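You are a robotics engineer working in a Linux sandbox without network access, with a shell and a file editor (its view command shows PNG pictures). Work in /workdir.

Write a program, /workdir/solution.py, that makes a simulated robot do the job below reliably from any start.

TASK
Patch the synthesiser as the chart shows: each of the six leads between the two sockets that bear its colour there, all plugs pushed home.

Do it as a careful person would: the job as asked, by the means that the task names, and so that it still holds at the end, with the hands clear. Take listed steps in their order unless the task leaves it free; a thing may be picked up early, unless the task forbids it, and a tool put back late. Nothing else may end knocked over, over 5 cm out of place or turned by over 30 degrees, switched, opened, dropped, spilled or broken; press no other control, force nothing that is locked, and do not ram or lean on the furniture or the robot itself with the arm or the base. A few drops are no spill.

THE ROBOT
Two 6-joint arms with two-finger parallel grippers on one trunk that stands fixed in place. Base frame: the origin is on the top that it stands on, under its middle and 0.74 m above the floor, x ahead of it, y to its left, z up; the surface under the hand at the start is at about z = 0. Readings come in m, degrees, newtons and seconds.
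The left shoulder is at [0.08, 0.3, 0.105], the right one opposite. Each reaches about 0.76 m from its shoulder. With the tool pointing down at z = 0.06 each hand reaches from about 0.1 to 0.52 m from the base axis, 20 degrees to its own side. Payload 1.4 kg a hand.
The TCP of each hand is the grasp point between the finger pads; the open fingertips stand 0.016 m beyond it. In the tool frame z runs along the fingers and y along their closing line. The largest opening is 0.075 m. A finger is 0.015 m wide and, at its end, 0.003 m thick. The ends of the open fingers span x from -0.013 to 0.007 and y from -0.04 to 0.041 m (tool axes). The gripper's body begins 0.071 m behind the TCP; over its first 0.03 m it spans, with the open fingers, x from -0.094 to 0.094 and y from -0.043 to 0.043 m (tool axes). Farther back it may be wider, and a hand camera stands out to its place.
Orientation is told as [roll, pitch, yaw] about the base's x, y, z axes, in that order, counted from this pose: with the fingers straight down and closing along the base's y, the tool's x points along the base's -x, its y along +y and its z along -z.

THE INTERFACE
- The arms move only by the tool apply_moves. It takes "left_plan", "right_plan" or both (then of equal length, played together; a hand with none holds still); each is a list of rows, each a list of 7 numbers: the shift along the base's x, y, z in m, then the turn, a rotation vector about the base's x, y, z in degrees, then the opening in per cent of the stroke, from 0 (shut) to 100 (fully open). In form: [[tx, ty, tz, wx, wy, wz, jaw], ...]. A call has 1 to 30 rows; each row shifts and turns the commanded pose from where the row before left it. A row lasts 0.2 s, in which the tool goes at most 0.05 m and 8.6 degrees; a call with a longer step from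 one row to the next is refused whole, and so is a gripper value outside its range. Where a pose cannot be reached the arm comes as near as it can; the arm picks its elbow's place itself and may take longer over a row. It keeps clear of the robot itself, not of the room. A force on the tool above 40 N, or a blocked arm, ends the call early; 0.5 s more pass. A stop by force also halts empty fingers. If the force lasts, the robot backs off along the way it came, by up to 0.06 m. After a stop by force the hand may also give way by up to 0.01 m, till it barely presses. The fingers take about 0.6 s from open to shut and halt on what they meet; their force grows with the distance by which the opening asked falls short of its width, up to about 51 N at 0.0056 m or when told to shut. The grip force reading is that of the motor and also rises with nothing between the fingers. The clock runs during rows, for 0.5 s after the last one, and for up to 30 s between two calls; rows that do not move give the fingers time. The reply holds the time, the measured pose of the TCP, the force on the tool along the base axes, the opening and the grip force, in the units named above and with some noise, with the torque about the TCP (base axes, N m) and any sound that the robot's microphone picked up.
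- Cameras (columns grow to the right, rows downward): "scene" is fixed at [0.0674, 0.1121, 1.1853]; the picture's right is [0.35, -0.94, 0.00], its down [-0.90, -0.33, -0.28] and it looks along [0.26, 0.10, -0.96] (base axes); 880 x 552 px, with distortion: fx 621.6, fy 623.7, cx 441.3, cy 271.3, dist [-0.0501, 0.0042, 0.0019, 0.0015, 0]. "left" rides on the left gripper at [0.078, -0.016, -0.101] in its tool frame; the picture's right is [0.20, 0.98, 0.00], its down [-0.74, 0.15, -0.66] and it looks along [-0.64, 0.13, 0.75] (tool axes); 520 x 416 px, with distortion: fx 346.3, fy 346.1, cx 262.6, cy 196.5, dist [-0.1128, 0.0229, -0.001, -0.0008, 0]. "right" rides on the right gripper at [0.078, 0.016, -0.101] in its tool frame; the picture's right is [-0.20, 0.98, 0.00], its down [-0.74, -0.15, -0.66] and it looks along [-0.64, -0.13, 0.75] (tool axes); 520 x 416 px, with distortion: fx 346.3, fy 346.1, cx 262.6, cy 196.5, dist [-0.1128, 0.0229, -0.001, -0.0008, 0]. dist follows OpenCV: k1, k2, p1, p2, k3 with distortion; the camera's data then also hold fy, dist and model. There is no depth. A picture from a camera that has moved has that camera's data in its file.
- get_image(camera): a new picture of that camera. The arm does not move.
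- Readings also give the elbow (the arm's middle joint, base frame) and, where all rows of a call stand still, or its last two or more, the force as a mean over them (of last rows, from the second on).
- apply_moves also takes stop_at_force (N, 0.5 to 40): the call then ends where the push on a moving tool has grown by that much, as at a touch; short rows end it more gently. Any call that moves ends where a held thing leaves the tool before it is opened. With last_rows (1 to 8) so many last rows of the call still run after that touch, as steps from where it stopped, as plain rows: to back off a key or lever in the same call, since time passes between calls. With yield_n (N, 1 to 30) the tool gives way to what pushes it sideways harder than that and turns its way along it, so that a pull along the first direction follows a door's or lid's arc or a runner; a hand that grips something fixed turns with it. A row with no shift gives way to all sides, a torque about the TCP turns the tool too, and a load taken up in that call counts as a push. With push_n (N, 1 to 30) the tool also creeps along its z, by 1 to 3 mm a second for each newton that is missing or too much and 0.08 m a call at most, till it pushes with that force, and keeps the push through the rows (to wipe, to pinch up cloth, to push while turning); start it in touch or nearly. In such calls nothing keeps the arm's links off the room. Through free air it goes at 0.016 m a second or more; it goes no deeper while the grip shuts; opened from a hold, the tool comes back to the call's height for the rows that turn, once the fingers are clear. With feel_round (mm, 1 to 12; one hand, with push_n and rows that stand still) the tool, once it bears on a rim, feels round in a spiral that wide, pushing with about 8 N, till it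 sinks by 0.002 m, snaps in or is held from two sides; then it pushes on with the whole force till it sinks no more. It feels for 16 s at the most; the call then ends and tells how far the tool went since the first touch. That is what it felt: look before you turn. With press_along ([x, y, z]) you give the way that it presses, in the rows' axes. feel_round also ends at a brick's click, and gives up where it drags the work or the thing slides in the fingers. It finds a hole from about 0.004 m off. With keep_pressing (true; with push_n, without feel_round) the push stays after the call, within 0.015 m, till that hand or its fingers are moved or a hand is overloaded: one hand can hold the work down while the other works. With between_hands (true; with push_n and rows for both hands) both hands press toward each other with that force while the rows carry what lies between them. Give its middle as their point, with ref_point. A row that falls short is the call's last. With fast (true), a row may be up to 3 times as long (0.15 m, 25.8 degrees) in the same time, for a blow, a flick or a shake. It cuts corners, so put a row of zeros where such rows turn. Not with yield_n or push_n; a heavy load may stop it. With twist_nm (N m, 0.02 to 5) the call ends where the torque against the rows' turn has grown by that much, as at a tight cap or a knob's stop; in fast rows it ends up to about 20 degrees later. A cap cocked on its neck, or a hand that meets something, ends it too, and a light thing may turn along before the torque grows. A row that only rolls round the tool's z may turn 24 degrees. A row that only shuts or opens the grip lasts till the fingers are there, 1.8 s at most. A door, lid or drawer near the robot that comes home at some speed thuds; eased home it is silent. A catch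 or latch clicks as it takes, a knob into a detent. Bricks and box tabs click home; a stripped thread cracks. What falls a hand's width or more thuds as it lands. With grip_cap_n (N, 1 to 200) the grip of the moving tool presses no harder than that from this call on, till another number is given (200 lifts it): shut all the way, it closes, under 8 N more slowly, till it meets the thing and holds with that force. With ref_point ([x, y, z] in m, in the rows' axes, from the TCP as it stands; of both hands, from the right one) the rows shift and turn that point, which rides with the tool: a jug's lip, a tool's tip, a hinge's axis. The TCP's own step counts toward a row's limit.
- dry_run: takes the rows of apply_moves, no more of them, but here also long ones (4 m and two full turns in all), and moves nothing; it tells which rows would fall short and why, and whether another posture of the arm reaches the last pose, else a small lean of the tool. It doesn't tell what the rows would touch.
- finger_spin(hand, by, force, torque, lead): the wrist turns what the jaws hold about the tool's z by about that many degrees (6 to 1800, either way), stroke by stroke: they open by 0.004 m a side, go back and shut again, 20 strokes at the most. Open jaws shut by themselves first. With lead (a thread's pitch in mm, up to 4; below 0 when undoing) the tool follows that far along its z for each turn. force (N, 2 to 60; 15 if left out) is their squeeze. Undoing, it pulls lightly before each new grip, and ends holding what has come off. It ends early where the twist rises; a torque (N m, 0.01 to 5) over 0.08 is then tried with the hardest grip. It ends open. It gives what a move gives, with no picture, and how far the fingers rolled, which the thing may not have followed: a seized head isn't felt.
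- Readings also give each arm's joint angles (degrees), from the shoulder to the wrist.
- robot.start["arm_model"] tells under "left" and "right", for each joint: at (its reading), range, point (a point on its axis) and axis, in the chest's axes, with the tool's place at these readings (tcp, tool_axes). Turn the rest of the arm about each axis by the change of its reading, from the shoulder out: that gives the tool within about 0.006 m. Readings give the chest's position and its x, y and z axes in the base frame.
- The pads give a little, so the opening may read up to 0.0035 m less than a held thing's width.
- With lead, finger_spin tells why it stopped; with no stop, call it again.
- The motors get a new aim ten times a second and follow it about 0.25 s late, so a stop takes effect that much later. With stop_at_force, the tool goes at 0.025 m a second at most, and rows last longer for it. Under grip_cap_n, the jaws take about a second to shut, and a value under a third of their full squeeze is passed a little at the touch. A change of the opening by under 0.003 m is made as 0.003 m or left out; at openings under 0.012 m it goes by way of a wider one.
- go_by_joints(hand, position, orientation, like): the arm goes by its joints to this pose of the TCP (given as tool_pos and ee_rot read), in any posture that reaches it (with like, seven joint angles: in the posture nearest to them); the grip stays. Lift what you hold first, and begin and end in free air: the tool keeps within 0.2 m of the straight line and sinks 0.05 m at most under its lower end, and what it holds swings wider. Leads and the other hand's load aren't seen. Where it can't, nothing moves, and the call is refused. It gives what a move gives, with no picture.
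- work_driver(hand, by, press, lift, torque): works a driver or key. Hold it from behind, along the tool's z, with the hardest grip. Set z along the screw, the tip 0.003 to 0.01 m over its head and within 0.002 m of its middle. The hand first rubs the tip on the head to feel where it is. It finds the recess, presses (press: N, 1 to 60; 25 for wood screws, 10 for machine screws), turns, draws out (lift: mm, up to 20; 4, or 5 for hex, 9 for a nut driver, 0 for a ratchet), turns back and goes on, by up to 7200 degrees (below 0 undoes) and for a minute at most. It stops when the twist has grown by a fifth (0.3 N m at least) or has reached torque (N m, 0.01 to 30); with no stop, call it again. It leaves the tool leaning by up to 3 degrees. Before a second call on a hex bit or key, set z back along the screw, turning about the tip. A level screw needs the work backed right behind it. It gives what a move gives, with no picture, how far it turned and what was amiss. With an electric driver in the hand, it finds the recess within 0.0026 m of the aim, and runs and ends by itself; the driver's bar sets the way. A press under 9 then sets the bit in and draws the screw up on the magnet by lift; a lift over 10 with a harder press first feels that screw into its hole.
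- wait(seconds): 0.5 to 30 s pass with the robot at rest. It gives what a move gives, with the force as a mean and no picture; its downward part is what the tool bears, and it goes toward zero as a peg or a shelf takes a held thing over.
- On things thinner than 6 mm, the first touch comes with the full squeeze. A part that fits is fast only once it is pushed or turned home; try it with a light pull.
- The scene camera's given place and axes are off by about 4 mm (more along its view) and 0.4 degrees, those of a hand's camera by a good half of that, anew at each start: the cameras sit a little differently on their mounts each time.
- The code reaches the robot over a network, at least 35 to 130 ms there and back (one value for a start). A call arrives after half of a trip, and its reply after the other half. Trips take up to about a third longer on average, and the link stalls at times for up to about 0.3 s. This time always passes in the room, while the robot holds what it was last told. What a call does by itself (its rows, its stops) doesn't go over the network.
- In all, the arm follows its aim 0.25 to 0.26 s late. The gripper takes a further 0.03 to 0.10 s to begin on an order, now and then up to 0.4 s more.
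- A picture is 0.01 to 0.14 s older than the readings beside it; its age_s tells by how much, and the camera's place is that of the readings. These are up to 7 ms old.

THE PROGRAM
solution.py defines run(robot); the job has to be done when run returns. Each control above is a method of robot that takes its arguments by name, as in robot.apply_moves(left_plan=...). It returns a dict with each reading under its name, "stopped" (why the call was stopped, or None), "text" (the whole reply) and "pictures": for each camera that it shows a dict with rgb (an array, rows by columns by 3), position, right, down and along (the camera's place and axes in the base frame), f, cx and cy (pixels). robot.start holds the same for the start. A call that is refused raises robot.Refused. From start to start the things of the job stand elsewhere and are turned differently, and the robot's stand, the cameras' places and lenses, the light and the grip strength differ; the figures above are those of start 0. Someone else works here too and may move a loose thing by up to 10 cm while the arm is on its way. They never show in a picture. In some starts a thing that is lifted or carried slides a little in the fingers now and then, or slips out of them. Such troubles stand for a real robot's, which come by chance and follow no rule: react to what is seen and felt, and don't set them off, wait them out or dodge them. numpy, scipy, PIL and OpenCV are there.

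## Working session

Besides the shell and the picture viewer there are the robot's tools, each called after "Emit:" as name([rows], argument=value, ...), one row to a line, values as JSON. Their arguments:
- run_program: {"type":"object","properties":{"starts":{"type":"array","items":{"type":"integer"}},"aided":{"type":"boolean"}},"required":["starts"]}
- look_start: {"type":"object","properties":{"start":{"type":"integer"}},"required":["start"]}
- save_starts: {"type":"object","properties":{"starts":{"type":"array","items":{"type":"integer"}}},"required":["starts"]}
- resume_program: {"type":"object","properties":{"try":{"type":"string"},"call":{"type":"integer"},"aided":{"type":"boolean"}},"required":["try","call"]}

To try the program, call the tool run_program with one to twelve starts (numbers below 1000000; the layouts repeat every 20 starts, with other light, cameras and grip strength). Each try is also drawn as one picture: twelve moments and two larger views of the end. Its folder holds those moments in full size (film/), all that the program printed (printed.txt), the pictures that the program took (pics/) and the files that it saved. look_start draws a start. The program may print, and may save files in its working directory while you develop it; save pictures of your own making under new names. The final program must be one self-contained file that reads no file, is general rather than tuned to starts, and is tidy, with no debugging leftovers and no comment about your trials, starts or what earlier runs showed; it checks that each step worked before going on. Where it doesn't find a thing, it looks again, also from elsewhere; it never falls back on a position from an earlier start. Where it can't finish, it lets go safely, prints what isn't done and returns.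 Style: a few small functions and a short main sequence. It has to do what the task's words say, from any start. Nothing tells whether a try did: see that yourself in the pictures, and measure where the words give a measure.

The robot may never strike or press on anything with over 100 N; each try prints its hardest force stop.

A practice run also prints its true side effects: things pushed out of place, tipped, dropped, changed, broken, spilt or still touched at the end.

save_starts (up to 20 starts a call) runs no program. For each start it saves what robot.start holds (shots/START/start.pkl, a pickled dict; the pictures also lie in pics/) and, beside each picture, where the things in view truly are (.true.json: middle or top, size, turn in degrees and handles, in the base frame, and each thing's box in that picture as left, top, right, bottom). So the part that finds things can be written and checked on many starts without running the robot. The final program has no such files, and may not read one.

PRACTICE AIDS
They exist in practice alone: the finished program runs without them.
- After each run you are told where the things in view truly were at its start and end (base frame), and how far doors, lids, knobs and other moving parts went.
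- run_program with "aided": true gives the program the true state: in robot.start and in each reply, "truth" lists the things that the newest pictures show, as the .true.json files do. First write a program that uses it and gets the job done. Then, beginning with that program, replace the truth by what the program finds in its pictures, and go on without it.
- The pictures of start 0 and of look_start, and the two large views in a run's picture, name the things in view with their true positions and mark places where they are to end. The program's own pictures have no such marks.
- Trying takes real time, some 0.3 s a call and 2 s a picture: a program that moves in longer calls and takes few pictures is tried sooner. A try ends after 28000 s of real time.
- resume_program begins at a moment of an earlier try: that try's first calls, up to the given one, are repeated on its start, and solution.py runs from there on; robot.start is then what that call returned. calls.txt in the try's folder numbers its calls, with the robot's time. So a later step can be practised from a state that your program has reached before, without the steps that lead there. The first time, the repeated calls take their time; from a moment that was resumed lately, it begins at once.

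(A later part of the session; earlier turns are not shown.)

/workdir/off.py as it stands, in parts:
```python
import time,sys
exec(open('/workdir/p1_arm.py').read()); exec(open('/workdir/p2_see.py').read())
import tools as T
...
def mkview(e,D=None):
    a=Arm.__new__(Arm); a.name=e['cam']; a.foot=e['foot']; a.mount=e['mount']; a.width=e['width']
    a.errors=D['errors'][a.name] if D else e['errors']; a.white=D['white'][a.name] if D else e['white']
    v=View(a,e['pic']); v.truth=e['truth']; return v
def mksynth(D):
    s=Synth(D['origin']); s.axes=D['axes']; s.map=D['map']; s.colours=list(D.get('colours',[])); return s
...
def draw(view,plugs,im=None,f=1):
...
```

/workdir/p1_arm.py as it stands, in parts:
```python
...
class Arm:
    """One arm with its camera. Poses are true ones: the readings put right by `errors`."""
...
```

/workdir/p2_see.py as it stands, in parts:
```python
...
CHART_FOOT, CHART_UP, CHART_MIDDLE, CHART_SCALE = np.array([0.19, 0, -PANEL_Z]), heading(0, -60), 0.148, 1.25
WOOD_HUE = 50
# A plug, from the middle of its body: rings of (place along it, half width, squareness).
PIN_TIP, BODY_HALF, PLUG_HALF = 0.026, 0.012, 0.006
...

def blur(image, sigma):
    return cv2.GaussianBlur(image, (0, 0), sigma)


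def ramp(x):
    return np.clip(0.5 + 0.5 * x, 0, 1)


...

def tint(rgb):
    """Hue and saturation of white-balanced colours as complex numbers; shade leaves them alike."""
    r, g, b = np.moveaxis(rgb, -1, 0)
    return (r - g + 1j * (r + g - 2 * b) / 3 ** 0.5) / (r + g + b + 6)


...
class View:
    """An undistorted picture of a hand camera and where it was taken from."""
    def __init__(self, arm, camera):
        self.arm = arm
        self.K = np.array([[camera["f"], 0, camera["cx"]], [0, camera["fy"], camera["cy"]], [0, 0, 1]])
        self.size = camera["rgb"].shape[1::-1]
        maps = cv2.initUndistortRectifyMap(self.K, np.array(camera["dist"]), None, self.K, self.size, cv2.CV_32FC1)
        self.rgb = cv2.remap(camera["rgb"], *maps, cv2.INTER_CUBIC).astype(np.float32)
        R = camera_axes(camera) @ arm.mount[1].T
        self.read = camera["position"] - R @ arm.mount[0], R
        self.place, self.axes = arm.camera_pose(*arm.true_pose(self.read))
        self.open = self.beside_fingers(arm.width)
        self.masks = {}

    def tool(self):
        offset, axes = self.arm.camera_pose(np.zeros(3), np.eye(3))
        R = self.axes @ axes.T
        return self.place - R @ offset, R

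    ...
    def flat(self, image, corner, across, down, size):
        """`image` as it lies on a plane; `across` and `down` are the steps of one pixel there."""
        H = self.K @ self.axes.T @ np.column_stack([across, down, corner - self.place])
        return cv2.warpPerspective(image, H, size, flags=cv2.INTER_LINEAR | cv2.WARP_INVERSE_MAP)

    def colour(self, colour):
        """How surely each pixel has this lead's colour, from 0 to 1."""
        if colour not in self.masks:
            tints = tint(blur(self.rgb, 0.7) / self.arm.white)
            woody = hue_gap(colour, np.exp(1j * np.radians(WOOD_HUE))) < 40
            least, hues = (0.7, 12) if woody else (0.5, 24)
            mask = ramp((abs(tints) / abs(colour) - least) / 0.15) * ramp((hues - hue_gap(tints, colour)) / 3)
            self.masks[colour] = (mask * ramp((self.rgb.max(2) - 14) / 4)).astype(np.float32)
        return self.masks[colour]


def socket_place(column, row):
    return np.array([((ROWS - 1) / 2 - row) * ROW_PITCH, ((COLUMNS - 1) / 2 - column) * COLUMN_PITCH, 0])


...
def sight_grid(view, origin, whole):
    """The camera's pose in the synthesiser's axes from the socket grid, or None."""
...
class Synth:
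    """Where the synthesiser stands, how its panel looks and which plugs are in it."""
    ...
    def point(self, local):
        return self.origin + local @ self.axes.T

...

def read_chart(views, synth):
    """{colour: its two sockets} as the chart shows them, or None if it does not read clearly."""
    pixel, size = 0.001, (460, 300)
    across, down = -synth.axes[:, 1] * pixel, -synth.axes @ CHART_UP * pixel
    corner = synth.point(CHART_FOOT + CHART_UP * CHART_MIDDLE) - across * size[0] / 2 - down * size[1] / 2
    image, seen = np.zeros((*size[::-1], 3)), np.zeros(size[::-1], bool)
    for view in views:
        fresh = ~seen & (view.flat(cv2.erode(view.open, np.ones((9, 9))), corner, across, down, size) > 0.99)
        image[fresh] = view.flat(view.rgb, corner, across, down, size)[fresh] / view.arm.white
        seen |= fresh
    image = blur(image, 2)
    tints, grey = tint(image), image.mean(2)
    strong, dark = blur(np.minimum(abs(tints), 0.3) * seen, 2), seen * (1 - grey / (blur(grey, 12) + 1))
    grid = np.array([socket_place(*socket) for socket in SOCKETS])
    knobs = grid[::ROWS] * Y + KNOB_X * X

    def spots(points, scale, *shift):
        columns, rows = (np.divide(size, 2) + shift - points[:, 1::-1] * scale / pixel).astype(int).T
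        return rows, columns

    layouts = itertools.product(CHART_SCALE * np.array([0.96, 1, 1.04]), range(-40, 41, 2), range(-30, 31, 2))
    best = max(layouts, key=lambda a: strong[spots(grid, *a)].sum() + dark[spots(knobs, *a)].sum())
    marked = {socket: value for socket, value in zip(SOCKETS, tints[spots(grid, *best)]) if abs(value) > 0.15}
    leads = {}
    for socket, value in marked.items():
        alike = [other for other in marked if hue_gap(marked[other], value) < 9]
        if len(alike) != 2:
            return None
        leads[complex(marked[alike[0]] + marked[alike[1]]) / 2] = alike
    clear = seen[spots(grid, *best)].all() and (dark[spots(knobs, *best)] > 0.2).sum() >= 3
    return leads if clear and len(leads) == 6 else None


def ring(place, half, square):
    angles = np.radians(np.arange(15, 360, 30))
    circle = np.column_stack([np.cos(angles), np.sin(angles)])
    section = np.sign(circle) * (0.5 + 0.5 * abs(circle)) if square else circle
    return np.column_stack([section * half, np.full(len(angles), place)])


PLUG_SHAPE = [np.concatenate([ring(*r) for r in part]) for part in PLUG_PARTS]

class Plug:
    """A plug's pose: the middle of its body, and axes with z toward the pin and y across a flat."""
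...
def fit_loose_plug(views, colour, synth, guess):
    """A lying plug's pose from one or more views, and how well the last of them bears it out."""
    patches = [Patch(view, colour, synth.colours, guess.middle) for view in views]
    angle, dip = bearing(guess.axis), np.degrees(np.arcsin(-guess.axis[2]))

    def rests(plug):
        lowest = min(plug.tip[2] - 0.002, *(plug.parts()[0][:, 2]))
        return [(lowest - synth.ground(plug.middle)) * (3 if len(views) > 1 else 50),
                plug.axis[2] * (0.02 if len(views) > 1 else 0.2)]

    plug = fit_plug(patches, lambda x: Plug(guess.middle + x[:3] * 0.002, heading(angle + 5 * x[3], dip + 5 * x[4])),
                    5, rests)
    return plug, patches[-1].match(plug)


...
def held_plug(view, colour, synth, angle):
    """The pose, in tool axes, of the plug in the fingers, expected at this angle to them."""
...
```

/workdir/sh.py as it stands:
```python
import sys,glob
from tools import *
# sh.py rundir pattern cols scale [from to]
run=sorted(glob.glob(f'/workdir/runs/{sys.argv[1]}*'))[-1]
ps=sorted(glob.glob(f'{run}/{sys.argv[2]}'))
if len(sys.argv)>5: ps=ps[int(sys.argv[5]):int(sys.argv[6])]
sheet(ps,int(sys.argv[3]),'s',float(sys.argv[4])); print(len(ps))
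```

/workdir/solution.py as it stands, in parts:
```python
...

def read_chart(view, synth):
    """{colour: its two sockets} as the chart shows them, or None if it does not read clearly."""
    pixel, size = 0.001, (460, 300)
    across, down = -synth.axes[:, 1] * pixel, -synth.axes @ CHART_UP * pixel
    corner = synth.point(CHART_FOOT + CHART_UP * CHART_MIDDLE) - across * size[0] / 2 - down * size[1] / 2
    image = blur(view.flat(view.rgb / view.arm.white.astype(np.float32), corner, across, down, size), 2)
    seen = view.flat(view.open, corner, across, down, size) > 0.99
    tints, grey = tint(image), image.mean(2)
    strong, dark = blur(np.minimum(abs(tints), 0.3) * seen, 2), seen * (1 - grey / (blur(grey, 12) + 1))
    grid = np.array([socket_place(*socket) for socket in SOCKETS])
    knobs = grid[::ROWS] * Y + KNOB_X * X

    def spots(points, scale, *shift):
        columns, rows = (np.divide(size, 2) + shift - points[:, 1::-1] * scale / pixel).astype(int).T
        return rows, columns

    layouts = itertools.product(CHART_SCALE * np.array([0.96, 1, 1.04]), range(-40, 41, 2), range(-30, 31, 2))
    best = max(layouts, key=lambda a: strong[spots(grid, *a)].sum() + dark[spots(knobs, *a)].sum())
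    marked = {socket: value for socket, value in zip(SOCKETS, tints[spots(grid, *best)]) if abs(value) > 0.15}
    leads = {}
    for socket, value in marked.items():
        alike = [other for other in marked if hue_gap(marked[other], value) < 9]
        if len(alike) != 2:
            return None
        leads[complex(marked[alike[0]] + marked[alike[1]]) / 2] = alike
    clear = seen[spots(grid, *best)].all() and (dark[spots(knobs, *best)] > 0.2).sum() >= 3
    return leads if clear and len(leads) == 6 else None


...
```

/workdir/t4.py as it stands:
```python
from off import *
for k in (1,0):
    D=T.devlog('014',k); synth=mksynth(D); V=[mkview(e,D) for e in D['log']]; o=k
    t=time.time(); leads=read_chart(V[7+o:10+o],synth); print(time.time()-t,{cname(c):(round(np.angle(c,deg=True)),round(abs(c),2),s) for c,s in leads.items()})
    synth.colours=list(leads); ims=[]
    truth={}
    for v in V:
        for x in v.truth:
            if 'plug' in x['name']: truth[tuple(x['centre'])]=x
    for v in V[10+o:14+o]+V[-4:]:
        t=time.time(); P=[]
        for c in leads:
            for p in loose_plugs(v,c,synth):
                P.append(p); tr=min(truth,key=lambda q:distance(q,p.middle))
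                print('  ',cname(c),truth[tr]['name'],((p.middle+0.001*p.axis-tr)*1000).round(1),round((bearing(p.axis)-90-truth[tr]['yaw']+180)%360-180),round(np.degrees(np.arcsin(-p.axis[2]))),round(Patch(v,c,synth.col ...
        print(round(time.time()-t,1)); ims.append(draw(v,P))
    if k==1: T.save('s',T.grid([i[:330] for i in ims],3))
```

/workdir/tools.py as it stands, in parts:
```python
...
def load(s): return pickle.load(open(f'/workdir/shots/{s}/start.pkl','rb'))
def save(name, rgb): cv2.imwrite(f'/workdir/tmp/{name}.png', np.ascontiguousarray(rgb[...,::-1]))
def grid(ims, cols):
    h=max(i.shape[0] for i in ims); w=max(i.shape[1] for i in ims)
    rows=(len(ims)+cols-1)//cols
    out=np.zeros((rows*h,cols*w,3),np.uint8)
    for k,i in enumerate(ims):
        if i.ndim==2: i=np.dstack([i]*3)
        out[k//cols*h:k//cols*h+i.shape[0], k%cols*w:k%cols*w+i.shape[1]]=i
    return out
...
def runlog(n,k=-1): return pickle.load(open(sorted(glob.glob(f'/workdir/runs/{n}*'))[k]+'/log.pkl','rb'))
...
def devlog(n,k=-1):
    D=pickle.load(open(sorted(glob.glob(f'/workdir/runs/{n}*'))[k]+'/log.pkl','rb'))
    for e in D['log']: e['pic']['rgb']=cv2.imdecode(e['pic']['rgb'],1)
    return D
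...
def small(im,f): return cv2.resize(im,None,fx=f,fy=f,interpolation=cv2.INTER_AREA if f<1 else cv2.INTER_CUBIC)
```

View /workdir/tmp/s.png

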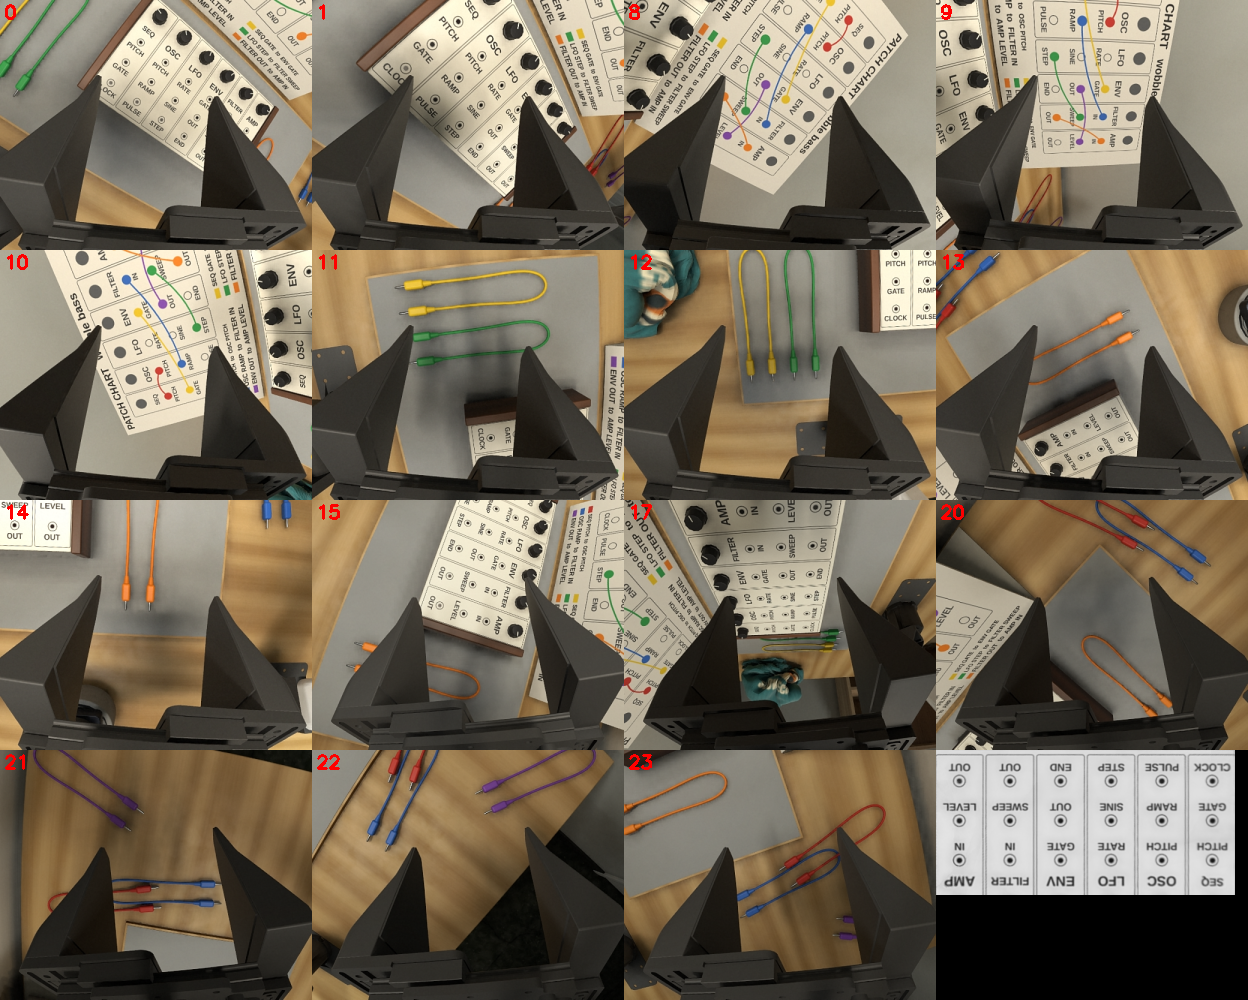

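```bash
cd /workdir && cat > t5.py <<'EOF'
import off
from off import *
src=open('p2_see.py').read(); src=src[src.index('def read_chart'):src.index('def ring(')].replace("    leads = {}\n","    leads = {}; print(best,[(s,round(np.angle(v,deg=True)),round(abs(v),2)) for s,v in marked.items()],dark[spots(knobs,*best)],seen[spots(grid,*best)].all()); T.save('s',np.clip(image,0,255).astype(np.uint8))\n")
exec(src)
for k in (1,0):
    D=T.devlog('014',k); synth=mksynth(D); V=[mkview(e,D) for e in D['log']]; o=k
    read_chart(V[7+o:10+o],synth)
EOF
python3 t5.py
```

```text
(np.float64(1.3), 4, 6) [((0, 0), 32, np.float64(0.41)), ((1, 0), 32, np.float64(0.44)), ((1, 1), -108, np.float64(0.37)), ((2, 2), 165, np.float64(0.32)), ((3, 0), 80, np.float64(0.39)), ((3, 1), -62, np.float64(0.27)), ((4, 0), -108, np.float64(0.38)), ((4, 1), 165, np.float64(0.32)), ((4, 2), 56, np.float64(0.38)), ((5, 0), 56, np.float64(0.43)), ((5, 1), -62, np.float64(0.27))] [0.4577 0.4522 0.469  0.4474 0.4543 0.4568] False
(np.float64(1.25), 12, -2) [((0, 0), 32, np.float64(0.48)), ((0, 1), 80, np.float64(0.38)), ((1, 0), 32, np.float64(0.48)), ((1, 1), -108, np.float64(0.38)), ((2, 2), 165, np.float64(0.31)), ((3, 0), 80, np.float64(0.39)), ((3, 1), -63, np.float64(0.27)), ((4, 0), -108, np.float64(0.38)), ((4, 1), 165, np.float64(0.31)), ((4, 2), 56, np.float64(0.45)), ((5, 0), 56, np.float64(0.38)), ((5, 1), -62, np.float64(0.25))] [0.4635 0.4904 0.4693 0.4726 0.4657 0.4723] True
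```

```bash
cd /workdir && sed -i 's/read_chart(V\[7+o:10+o\],synth)/read_chart(V[7+o:10+o]+V[1:7],synth)/' t4.py && python3 t4.py
```

```text
Traceback (most recent call last):
  File "/workdir/t4.py", line 4, in <module>
    t=time.time(); leads=read_chart(V[7+o:10+o]+V[1:7],synth); print(time.time()-t,{cname(c):(round(np.angle(c,deg=True)),round(abs(c),2),s) for c,s in leads.items()})
                                                                                                                                                        ^^^^^^^^^^^
AttributeError: 'NoneType' object has no attribute 'items'
```

```bash
cd /workdir && python3 - <<'EOF'
s=open('p2_see.py').read()
old=s[s.index('def read_chart'):s.index('    tints, grey = tint(image)')]
new='''def read_chart(view, synth):
    """{colour: its two sockets} as the chart shows them, or None if it does not read clearly."""
    pixel, size = 0.001, (460, 300)
    across, down = -synth.axes[:, 1] * pixel, -synth.axes @ CHART_UP * pixel
    corner = synth.point(CHART_FOOT + CHART_UP * CHART_MIDDLE) - across * size[0] / 2 - down * size[1] / 2
    image = blur(view.flat(view.rgb, corner, across, down, size), 1.5) / view.arm.white
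    seen = view.flat(view.open, corner, across, down, size) > 0.99
'''
s=s.replace(old,new).replace("np.array([0.96, 1, 1.04]), range(-40, 41, 2), range(-30, 31, 2))","np.arange(0.94, 1.07, 0.02), range(-40, 41, 2), range(-30, 31, 2))"); open('p2_see.py','w').write(s)
s=open('t4.py').read()
a=s.index("    t=time.time(); leads="); b=s.index("    synth.colours")
s=s[:a]+"    leads=COL.values()\n"+s[b:]; open('t4.py','w').write(s)
open('off.py','a').write("COL={n:complex(m*np.exp(1j*np.radians(h))) for n,h,m in (('red',32,.47),('orange',56,.43),('yellow',80,.39),('green',165,.32),('blue',-108,.38),('purple',-62,.27))}\n")
EOF
python3 t4.py
```

```text
   yellow yellow plug [-11.5   0.8  -0.3] -1 1 0.9
   yellow yellow plug [-11.6  -0.6  -0.3] -1 0 0.84
   green green plug [-12.2   0.1   0.3] 0 2 0.94
   green green plug [-11.9  -1.1   0.4] 0 3 0.96
2.4
   yellow yellow plug [-9.9 -0.5  1.2] -3 12 0.9
   yellow yellow plug [-10.1  -1.5   0.6] -1 7 0.87
   green green plug [-10.9  -2.1   0.2] 0 2 0.96
   green green plug [-10.7  -0.7   0.1] 0 1 0.96
1.8
   red red plug [-15.1  -5.7  -0. ] -3 1 0.97
   orange orange plug [-13.9  -3.5   1.8] 1 -12 0.77
   orange orange plug [-13.8 -38.4   0.4] -1 4 0.78
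   blue blue plug [-16.3  -5.9  -0.5] 2 0 0.91
1.5
   orange orange plug [-13.8  -2.7   0.5] -1 5 0.85
   orange orange plug [-14.2 -37.8   0.8] 0 7 0.89
   blue blue plug [-20.9  -0.9   7.1] -94 -50 1.0
   blue blue plug [-15.2  -5.4  -0.3] -3 0 0.97
1.9
   red red plug [-17.2  -7.9   0. ] 2 8 0.94
   red red plug [-16.   -7.3   1.1] 2 9 0.92
   orange orange plug [-13.5 -41.8   1. ] 0 -6 0.9
   blue blue plug [-16.2  -7.    0.2] 3 5 0.9
   blue blue plug [-16.6  -6.9   0.3] 1 4 0.9
2.4
   red red plug [-19.1 -10.9  -0.8] -1 -2 0.93
   red red plug [-18.  -10.7  -0.1] -1 -1 0.93
   blue blue plug [-18.4  -8.7   0.2] -4 4 0.88
   blue blue plug [-17.8  -9.    1.5] -6 14 0.9
   purple purple plug [-20.8  -9.3  -0.5] 0 0 0.91
   purple purple plug [-5.4 21.4 -0.5] 0 0 0.89
3.2
   red red plug [-17.9 -10.8  -0.3] 0 -1 0.94
   red red plug [-18.7 -11.1  -0.6] 0 -4 0.88
   blue blue plug [-17.8  -9.1   0.1] -4 5 0.89
   blue blue plug [-17.4  -9.1  -0.2] -3 3 0.87
   purple purple plug [-4.7 21.1 -0.6] 0 0 0.92
   purple purple plug [-20.4  -9.6  -0.5] 0 0 0.94
3.3
   red red plug [-16.8  -4.7   0.2] 2 8 0.95
   red red plug [-16.   -4.4   1.1] 2 8 0.94
   orange orange plug [-15.9 -39.7   2.7] -1 -15 0.94
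   blue blue plug [-15.6  -4.1   1. ] 4 10 0.91
   blue blue plug [-17.4  -4.6  -0.2] 1 1 0.88
   purple purple plug [-18.5  -1.5   2.3] -7 -15 0.94
   purple purple plug [-17.7  -3.6   0.8] 5 -6 0.9
2.4
   yellow yellow plug [ 4.8  0.7 -0.4] -3 1 0.92
   yellow yellow plug [ 3.5  0.4 -0.3] -2 0 0.88
   green green plug [3.8 0.  0.4] -1 2 0.94
   green green plug [ 1.6 -0.1  0.2] -1 2 0.95
2.0
   yellow yellow plug [ 6.  -0.2  0.2] -3 3 0.91
   yellow yellow plug [ 4.5 -0.6 -0.3] -2 0 0.93
   green green plug [ 2.2 -1.1  0.3] -1 4 0.96
   green green plug [ 3.9 -0.9  0.1] -1 1 0.96
2.5
   red red plug [-12.7  -8.4   1. ] 4 9 0.93
   red red plug [-11.2  -8.3   0.5] 2 6 0.93
   orange orange plug [-9.  -4.   0.5] -2 5 0.9
   orange orange plug [-7.4 -3.8  0.4] -3 5 0.89
1.9
   orange orange plug [-7.8 -3.8  0.8] -2 7 0.94
   orange orange plug [-9.1 -4.   1. ] -2 7 0.95
0.9
   red red plug [-13.5  -7.2   0.8] -1 6 0.94
   red red plug [-11.8  -7.3   0.7] -2 5 0.95
   blue blue plug [-15.9  -8.2   0.9] 3 10 0.9
   blue blue plug [-14.4  -8.2   0.6] 2 8 0.91
1.6
   red red plug [-12.2  -5.9   0.6] -6 3 0.92
   red red plug [-13.4  -6.2   0.4] -6 4 0.88
   blue blue plug [-14.5  -7.2   0.7] -6 8 0.91
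   blue blue plug [-16.   -7.1   0.6] -5 7 0.92
   purple purple plug [-19.7  -7.8   1. ] -2 -6 0.96
   purple purple plug [-17.8  -8.    1. ] -3 8 0.95
2.3
   red red plug [-10.6  -4.3   0.3] -5 2 0.93
   red red plug [-11.8  -4.3   0.3] -5 2 0.89
   blue blue plug [-12.7  -5.3   0.5] -5 6 0.91
   blue blue plug [-14.2  -5.3   0.5] -5 6 0.91
   purple purple plug [-15.7  -6.1   0.8] -3 6 0.94
   purple purple plug [-17.   -6.1   1. ] -3 7 0.96
2.1
   red red plug [-12.6  -3.8   0.5] -1 4 0.96
   red red plug [-11.6  -3.9   0.4] -1 3 0.93
   orange orange plug [-9.4  0.7  3.2] -1 -17 0.88
   blue blue plug [-14.9  -4.5   0.9] 3 9 0.92
   blue blue plug [-13.7  -4.7   0.3] 1 5 0.93
   purple purple plug [-16.1  -5.3   0.4] 3 5 0.92
   purple purple plug [-17.6  -5.2   0.4] 4 6 0.9
2.6
```

```bash
cd /workdir && cat > t6.py <<'EOF'
from off import *
class Rb: pass
r=Rb(); r.start=T.load(18); a=Arm(r,'left'); a.width=0.0109; a.white=np.array([1.25,1.0,0.75])
synth=Synth(np.array([0.351,0.192,0.061])); synth.colours=list(COL.values())
ims=[]
tr=[(-2.5,-4.2,25),(-2.5,-4.2,25),(-1.5,-3.2,25),(-1.5,-3.2,25),(-.5,-.2,22),(-2.5,1.8,25),(-1.5,2.8,25),(-1.5,2.8,25),(-6.5,-.2,25),(-4.5,-1.2,25),(-4.5,-1.2,25),(-3.5,-1.2,25),(-.5,-.2,21),(-.5,-.2,20),(-.5,-.2,21),(2.5,-.2,25)]
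for i,e in enumerate(T.runlog('011')):
    if i%3: continue
    v=View(a,e['pic'])
    if i==0:
        w=np.median(v.rgb[60:110,100:200].reshape(-1,3),0); a.white=w/w.mean(); print(a.white)
    t=time.time(); p,m=held_plug(v,COL['green'],synth,25); t=time.time()-t
    P,R=v.tool(); ims.append(draw(v,[Plug(P+R@p.middle,R@p.axis,R[:,1])],f=4)[360:900,900:1220])
    if i==0: ims.append(T.small((v.colour(COL['green'])*255).astype(np.uint8),4)[360:900,900:1220])
    s=sight_grid(v,synth.origin,False); v.place,v.axes=s; P,R=v.tool()
    print(i,round(m,2),p.middle*1000,np.degrees(np.arctan2(p.axis[0],p.axis[2])).round(1),'tip',((P+R@p.tip-socket_place(2,2))*1000).round(1),'axis',R@p.axis,np.subtract(tr[i],[0,0,25]),round(t,1))
T.save('s',T.grid(ims[:4],4))
EOF
python3 t6.py
```

```text
[1.1476 1.0038 0.8487]
0 0.96 [-5.3241 -1.325  15.4216] 0.1 tip [13.2 -3.4 -3.5] axis [ 0.3726  0.0335 -0.9274] [-2.5 -4.2  0. ] 0.5
3 0.94 [-6.4263 -1.4234 14.5671] 16.6 tip [ 7.4 -1.5 -4. ] axis [ 0.0984  0.0474 -0.994 ] [-1.5 -3.2  0. ] 0.6
6 0.97 [-5.2862 -1.2367 15.4915] 0.2 tip [14.5  4.4 -3.6] axis [ 0.3767  0.0439 -0.9253] [-1.5  2.8  0. ] 0.6
9 0.93 [-5.5271 -1.5278 13.6449] 11.5 tip [ 5.9 -0.  -3.1] axis [ 0.1905  0.047  -0.9806] [-4.5 -1.2  0. ] 0.5
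12 0.95 [-4.158  -1.7564 11.2437] 11.8 tip [ 7.5  1.  -5.7] axis [ 0.1814  0.0591 -0.9816] [-0.5 -0.2 -4. ] 0.6
15 0.92 [-4.4579 -1.4173 14.3996] -1.0 tip [17.8  1.3 -2.6] axis [ 0.3989  0.0567 -0.9152] [ 2.5 -0.2  0. ] 0.6
```

View /workdir/tmp/s.png

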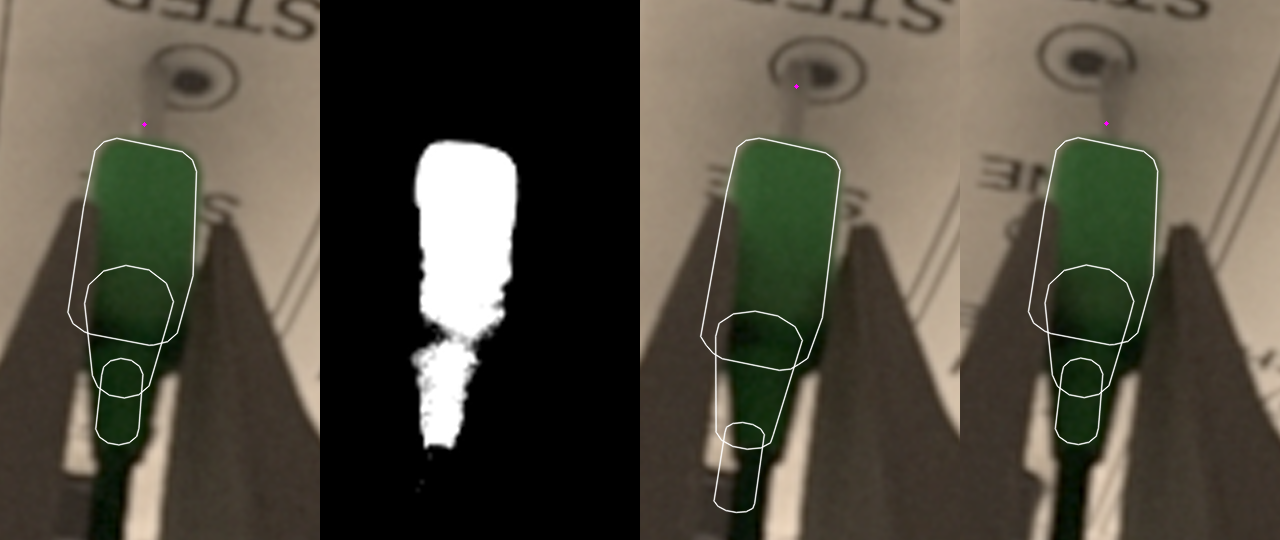

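```bash
cd /workdir && python3 -c "
from tools import *
ims=[]
def crop(im,r,c,h=60,w=45): return small((255*(im[max(r-h,0):max(r-h,0)+2*h,c-w:c+w]/255)**0.6).astype(np.uint8),4)
ims.append(crop(load(4)['pictures']['right']['rgb'],45,280)); ims.append(crop(load(12)['pictures']['right']['rgb'],55,300));ims.append(crop(load(13)['pictures']['right']['rgb'],85,425))
ims.append(crop(runlog('011')[0]['pic']['rgb'],160,262))
save('s',grid(ims,4))
im=runlog('011')[0]['pic']['rgb']; print(im[130:230:8,258].tolist(), im[190,240],im[190,280])
"; python3 sh.py 008 'pics/*left.png' 5 0.5
```

```text
[[26, 52, 20], [23, 50, 20], [20, 45, 17], [18, 38, 15], [16, 30, 11], [9, 22, 6], [7, 19, 4], [7, 20, 5], [7, 20, 5], [11, 15, 6], [141, 123, 102], [191, 168, 143], [203, 178, 152]] [32 25 19] [33 28 21]
10
```

```bash
cd /workdir && python3 -c "
from tools import *
ims=[]
def crop(im,r,c,h=60,w=45): return small((255*(im[max(r-h,0):max(r-h,0)+2*h,c-w:c+w]/255)**0.6).astype(np.uint8),4)
ims.append(crop(load(4)['pictures']['right']['rgb'],45,280)); ims.append(crop(load(12)['pictures']['right']['rgb'],55,300));ims.append(crop(load(13)['pictures']['right']['rgb'],85,425))
ims.append(crop(runlog('011')[0]['pic']['rgb'],160,262))
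L=runlog('008')
for i in (0,3,5,7): ims.append(crop(L[i]['pic']['rgb'],150,262))
save('t',grid(ims,4))"
```

```text
(no output)
```

View /workdir/tmp/t.png

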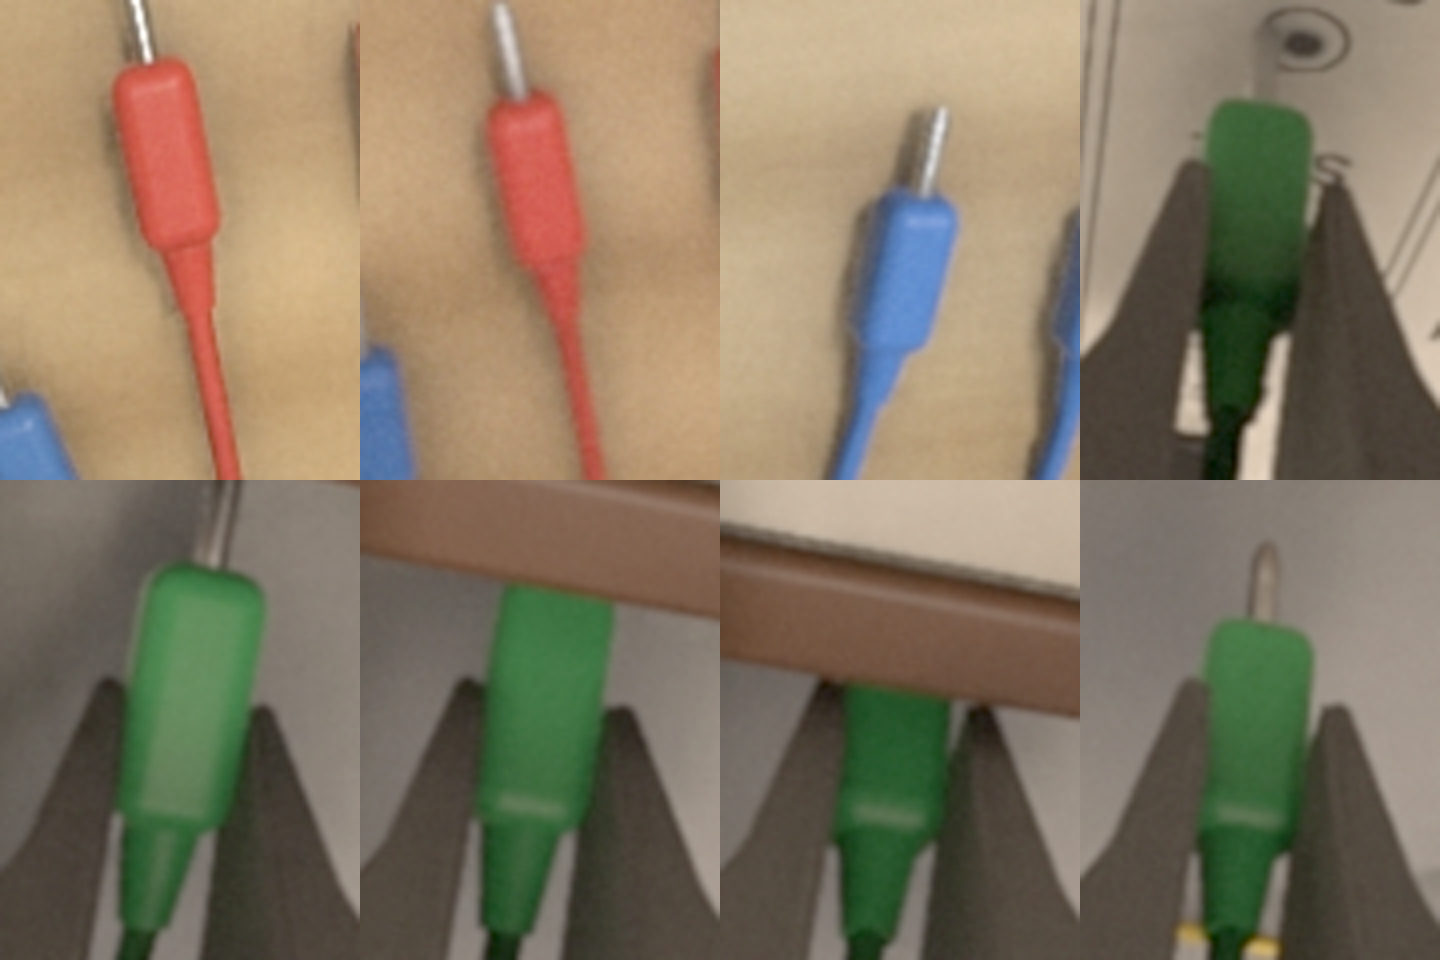

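```bash
cd /workdir && python3 - <<'EOF'
s=open('p2_see.py').read()
a=s.index('# A plug, from'); b=s.index('\n\n\ndef blur')
s=s[:a]+'''# A plug, from the middle of its body: rings of (place along it, half of a flat, corner radius).
PIN_TIP, BODY_HALF, PLUG_HALF = 0.026, 0.012, 0.006
PLUG_PARTS = [[(end * place, 0.0035, radius) for end in (1, -1)
               for place, radius in ((0.012, 0.0005), (0.0112, 0.0018), (0.0098, 0.0025))],
              [(-0.012, 0, 0.0042), (-0.024, 0, 0.0026)],
              [(-0.024, 0, 0.0018), (-0.030, 0, 0.0018)]]'''+s[b:]
a=s.index('def ring('); b=s.index('PLUG_SHAPE =')
s=s[:a]+'''def ring(place, half, radius):
    angles = np.radians(np.arange(15, 360, 30))
    circle = np.column_stack([np.cos(angles), np.sin(angles)])
    return np.column_stack([np.sign(circle) * half + circle * radius, np.full(len(angles), place)])


'''+s[b:]
s=s.replace('''def tint(rgb):''','''def crisp(rgb):
    """The picture with its grain smoothed and its blurred edges made steps again."""
    smooth, window = blur(rgb, 0.8), np.ones((5, 5))
    low, high = cv2.erode(smooth, window), cv2.dilate(smooth, window)
    share = ((smooth - low).sum(2) / ((high - low).sum(2) + 1e-3))[..., None]
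    edge = (high - low).min(2, keepdims=True) > 20
    return np.where(edge, np.where(share < 0.5, low, high), smooth)


def tint(rgb):''').replace("(r + g + b + 6)","(r + g + b + 3)")
s=s.replace('''        self.masks = {}
''','''        self.masks, self.tints = {}, None
''').replace('''        if colour not in self.masks:
            tints = tint(blur(self.rgb, 0.7) / self.arm.white)
''','''        if self.tints is None:
            self.tints = tint(crisp(self.rgb) / self.arm.white.astype(np.float32))
        if colour not in self.masks:
            tints = self.tints
''').replace("(mask * ramp((self.rgb.max(2) - 14) / 4)).astype(np.float32)","blur((mask * (self.rgb.max(2) > 5)).astype(np.float32), 0.6)")
open('p2_see.py','w').write(s)
EOF
cat >> t6.py <<'EOF'
for i,e in enumerate(T.runlog('008')):
    v=View(a,e['pic']); p,m=held_plug(v,COL['green'],synth,35)
    P,R=v.tool(); print(i,round(m,2),p.middle*1000,np.degrees(np.arctan2(p.axis[0],p.axis[2])).round(1),np.degrees(np.arccos(-(R@p.axis)[2])).round(1),[t['tilt'] for t in e['truth'] if t['name']=='green plug'])
    if i in (0,7): ims.insert(2,draw(v,[Plug(P+R@p.middle,R@p.axis,R[:,1])],f=4)[360:900,900:1220])
T.save('s',T.grid(ims[:5],5))
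EOF
python3 t6.py
```

```text
[1.1476 1.0038 0.8487]
0 0.92 [-4.2026 -1.8461  9.0568] 37.6 tip [-7.  -4.5  1. ] axis [-0.2702  0.0104 -0.9627] [-2.5 -4.2  0. ] 0.4
3 0.91 [-4.146  -1.8574  9.041 ] 36.3 tip [-5.7 -2.8  0.9] axis [-0.243   0.0124 -0.9699] [-1.5 -3.2  0. ] 0.4
6 0.92 [-5.0611 -1.6108 10.6939] 40.8 tip [-5.6  3.3  0.2] axis [-0.3168  0.0171 -0.9484] [-1.5  2.8  0. ] 0.3
9 0.94 [-3.6383 -1.882   8.1523] 35.7 tip [-8.9 -1.2  1.4] axis [-0.2298  0.0135 -0.9732] [-4.5 -1.2  0. ] 0.3
12 0.95 [-4.8345 -1.5671 10.6415] 31.5 tip [-1.   0.4 -5. ] axis [-0.1612  0.0281 -0.9865] [-0.5 -0.2 -4. ] 0.3
15 0.94 [-4.6184 -1.4922 10.2462] 32.1 tip [ 1.7  0.8 -0.5] axis [-0.1657  0.0414 -0.9853] [ 2.5 -0.2  0. ] 0.4
0 0.86 [ 12.7065  -3.5277 -11.4146] 37.2 35.8 [87, 62]
1 0.91 [10.6717 -2.8918 -7.3378] 37.7 36.2 [87, 62]
2 0.91 [ 9.9725 -2.8938 -7.0828] 37.9 34.7 [88, 57]
3 0.94 [ 6.1707 -2.5959 -3.3727] 33.9 30.3 [79, 43]
4 0.95 [-3.4526 -1.3752  3.5875] 31.8 28.2 [84, 32]
5 0.92 [-7.6262 -1.1495  3.3478] 12.2 9.8 [90, 23]
6 0.93 [-9.1158 -1.0162  3.7093] 6.7 5.4 [90, 20]
7 0.95 [-2.862  -1.7206  6.1974] 39.1 36.3 [65, 21]
8 0.96 [ 1.9654 -3.1126 -2.398 ] 38.6 34.2 [66, 19]
9 0.93 [ 0.4482 -2.7972  0.161 ] 37.1 32.4 [67, 19]
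```

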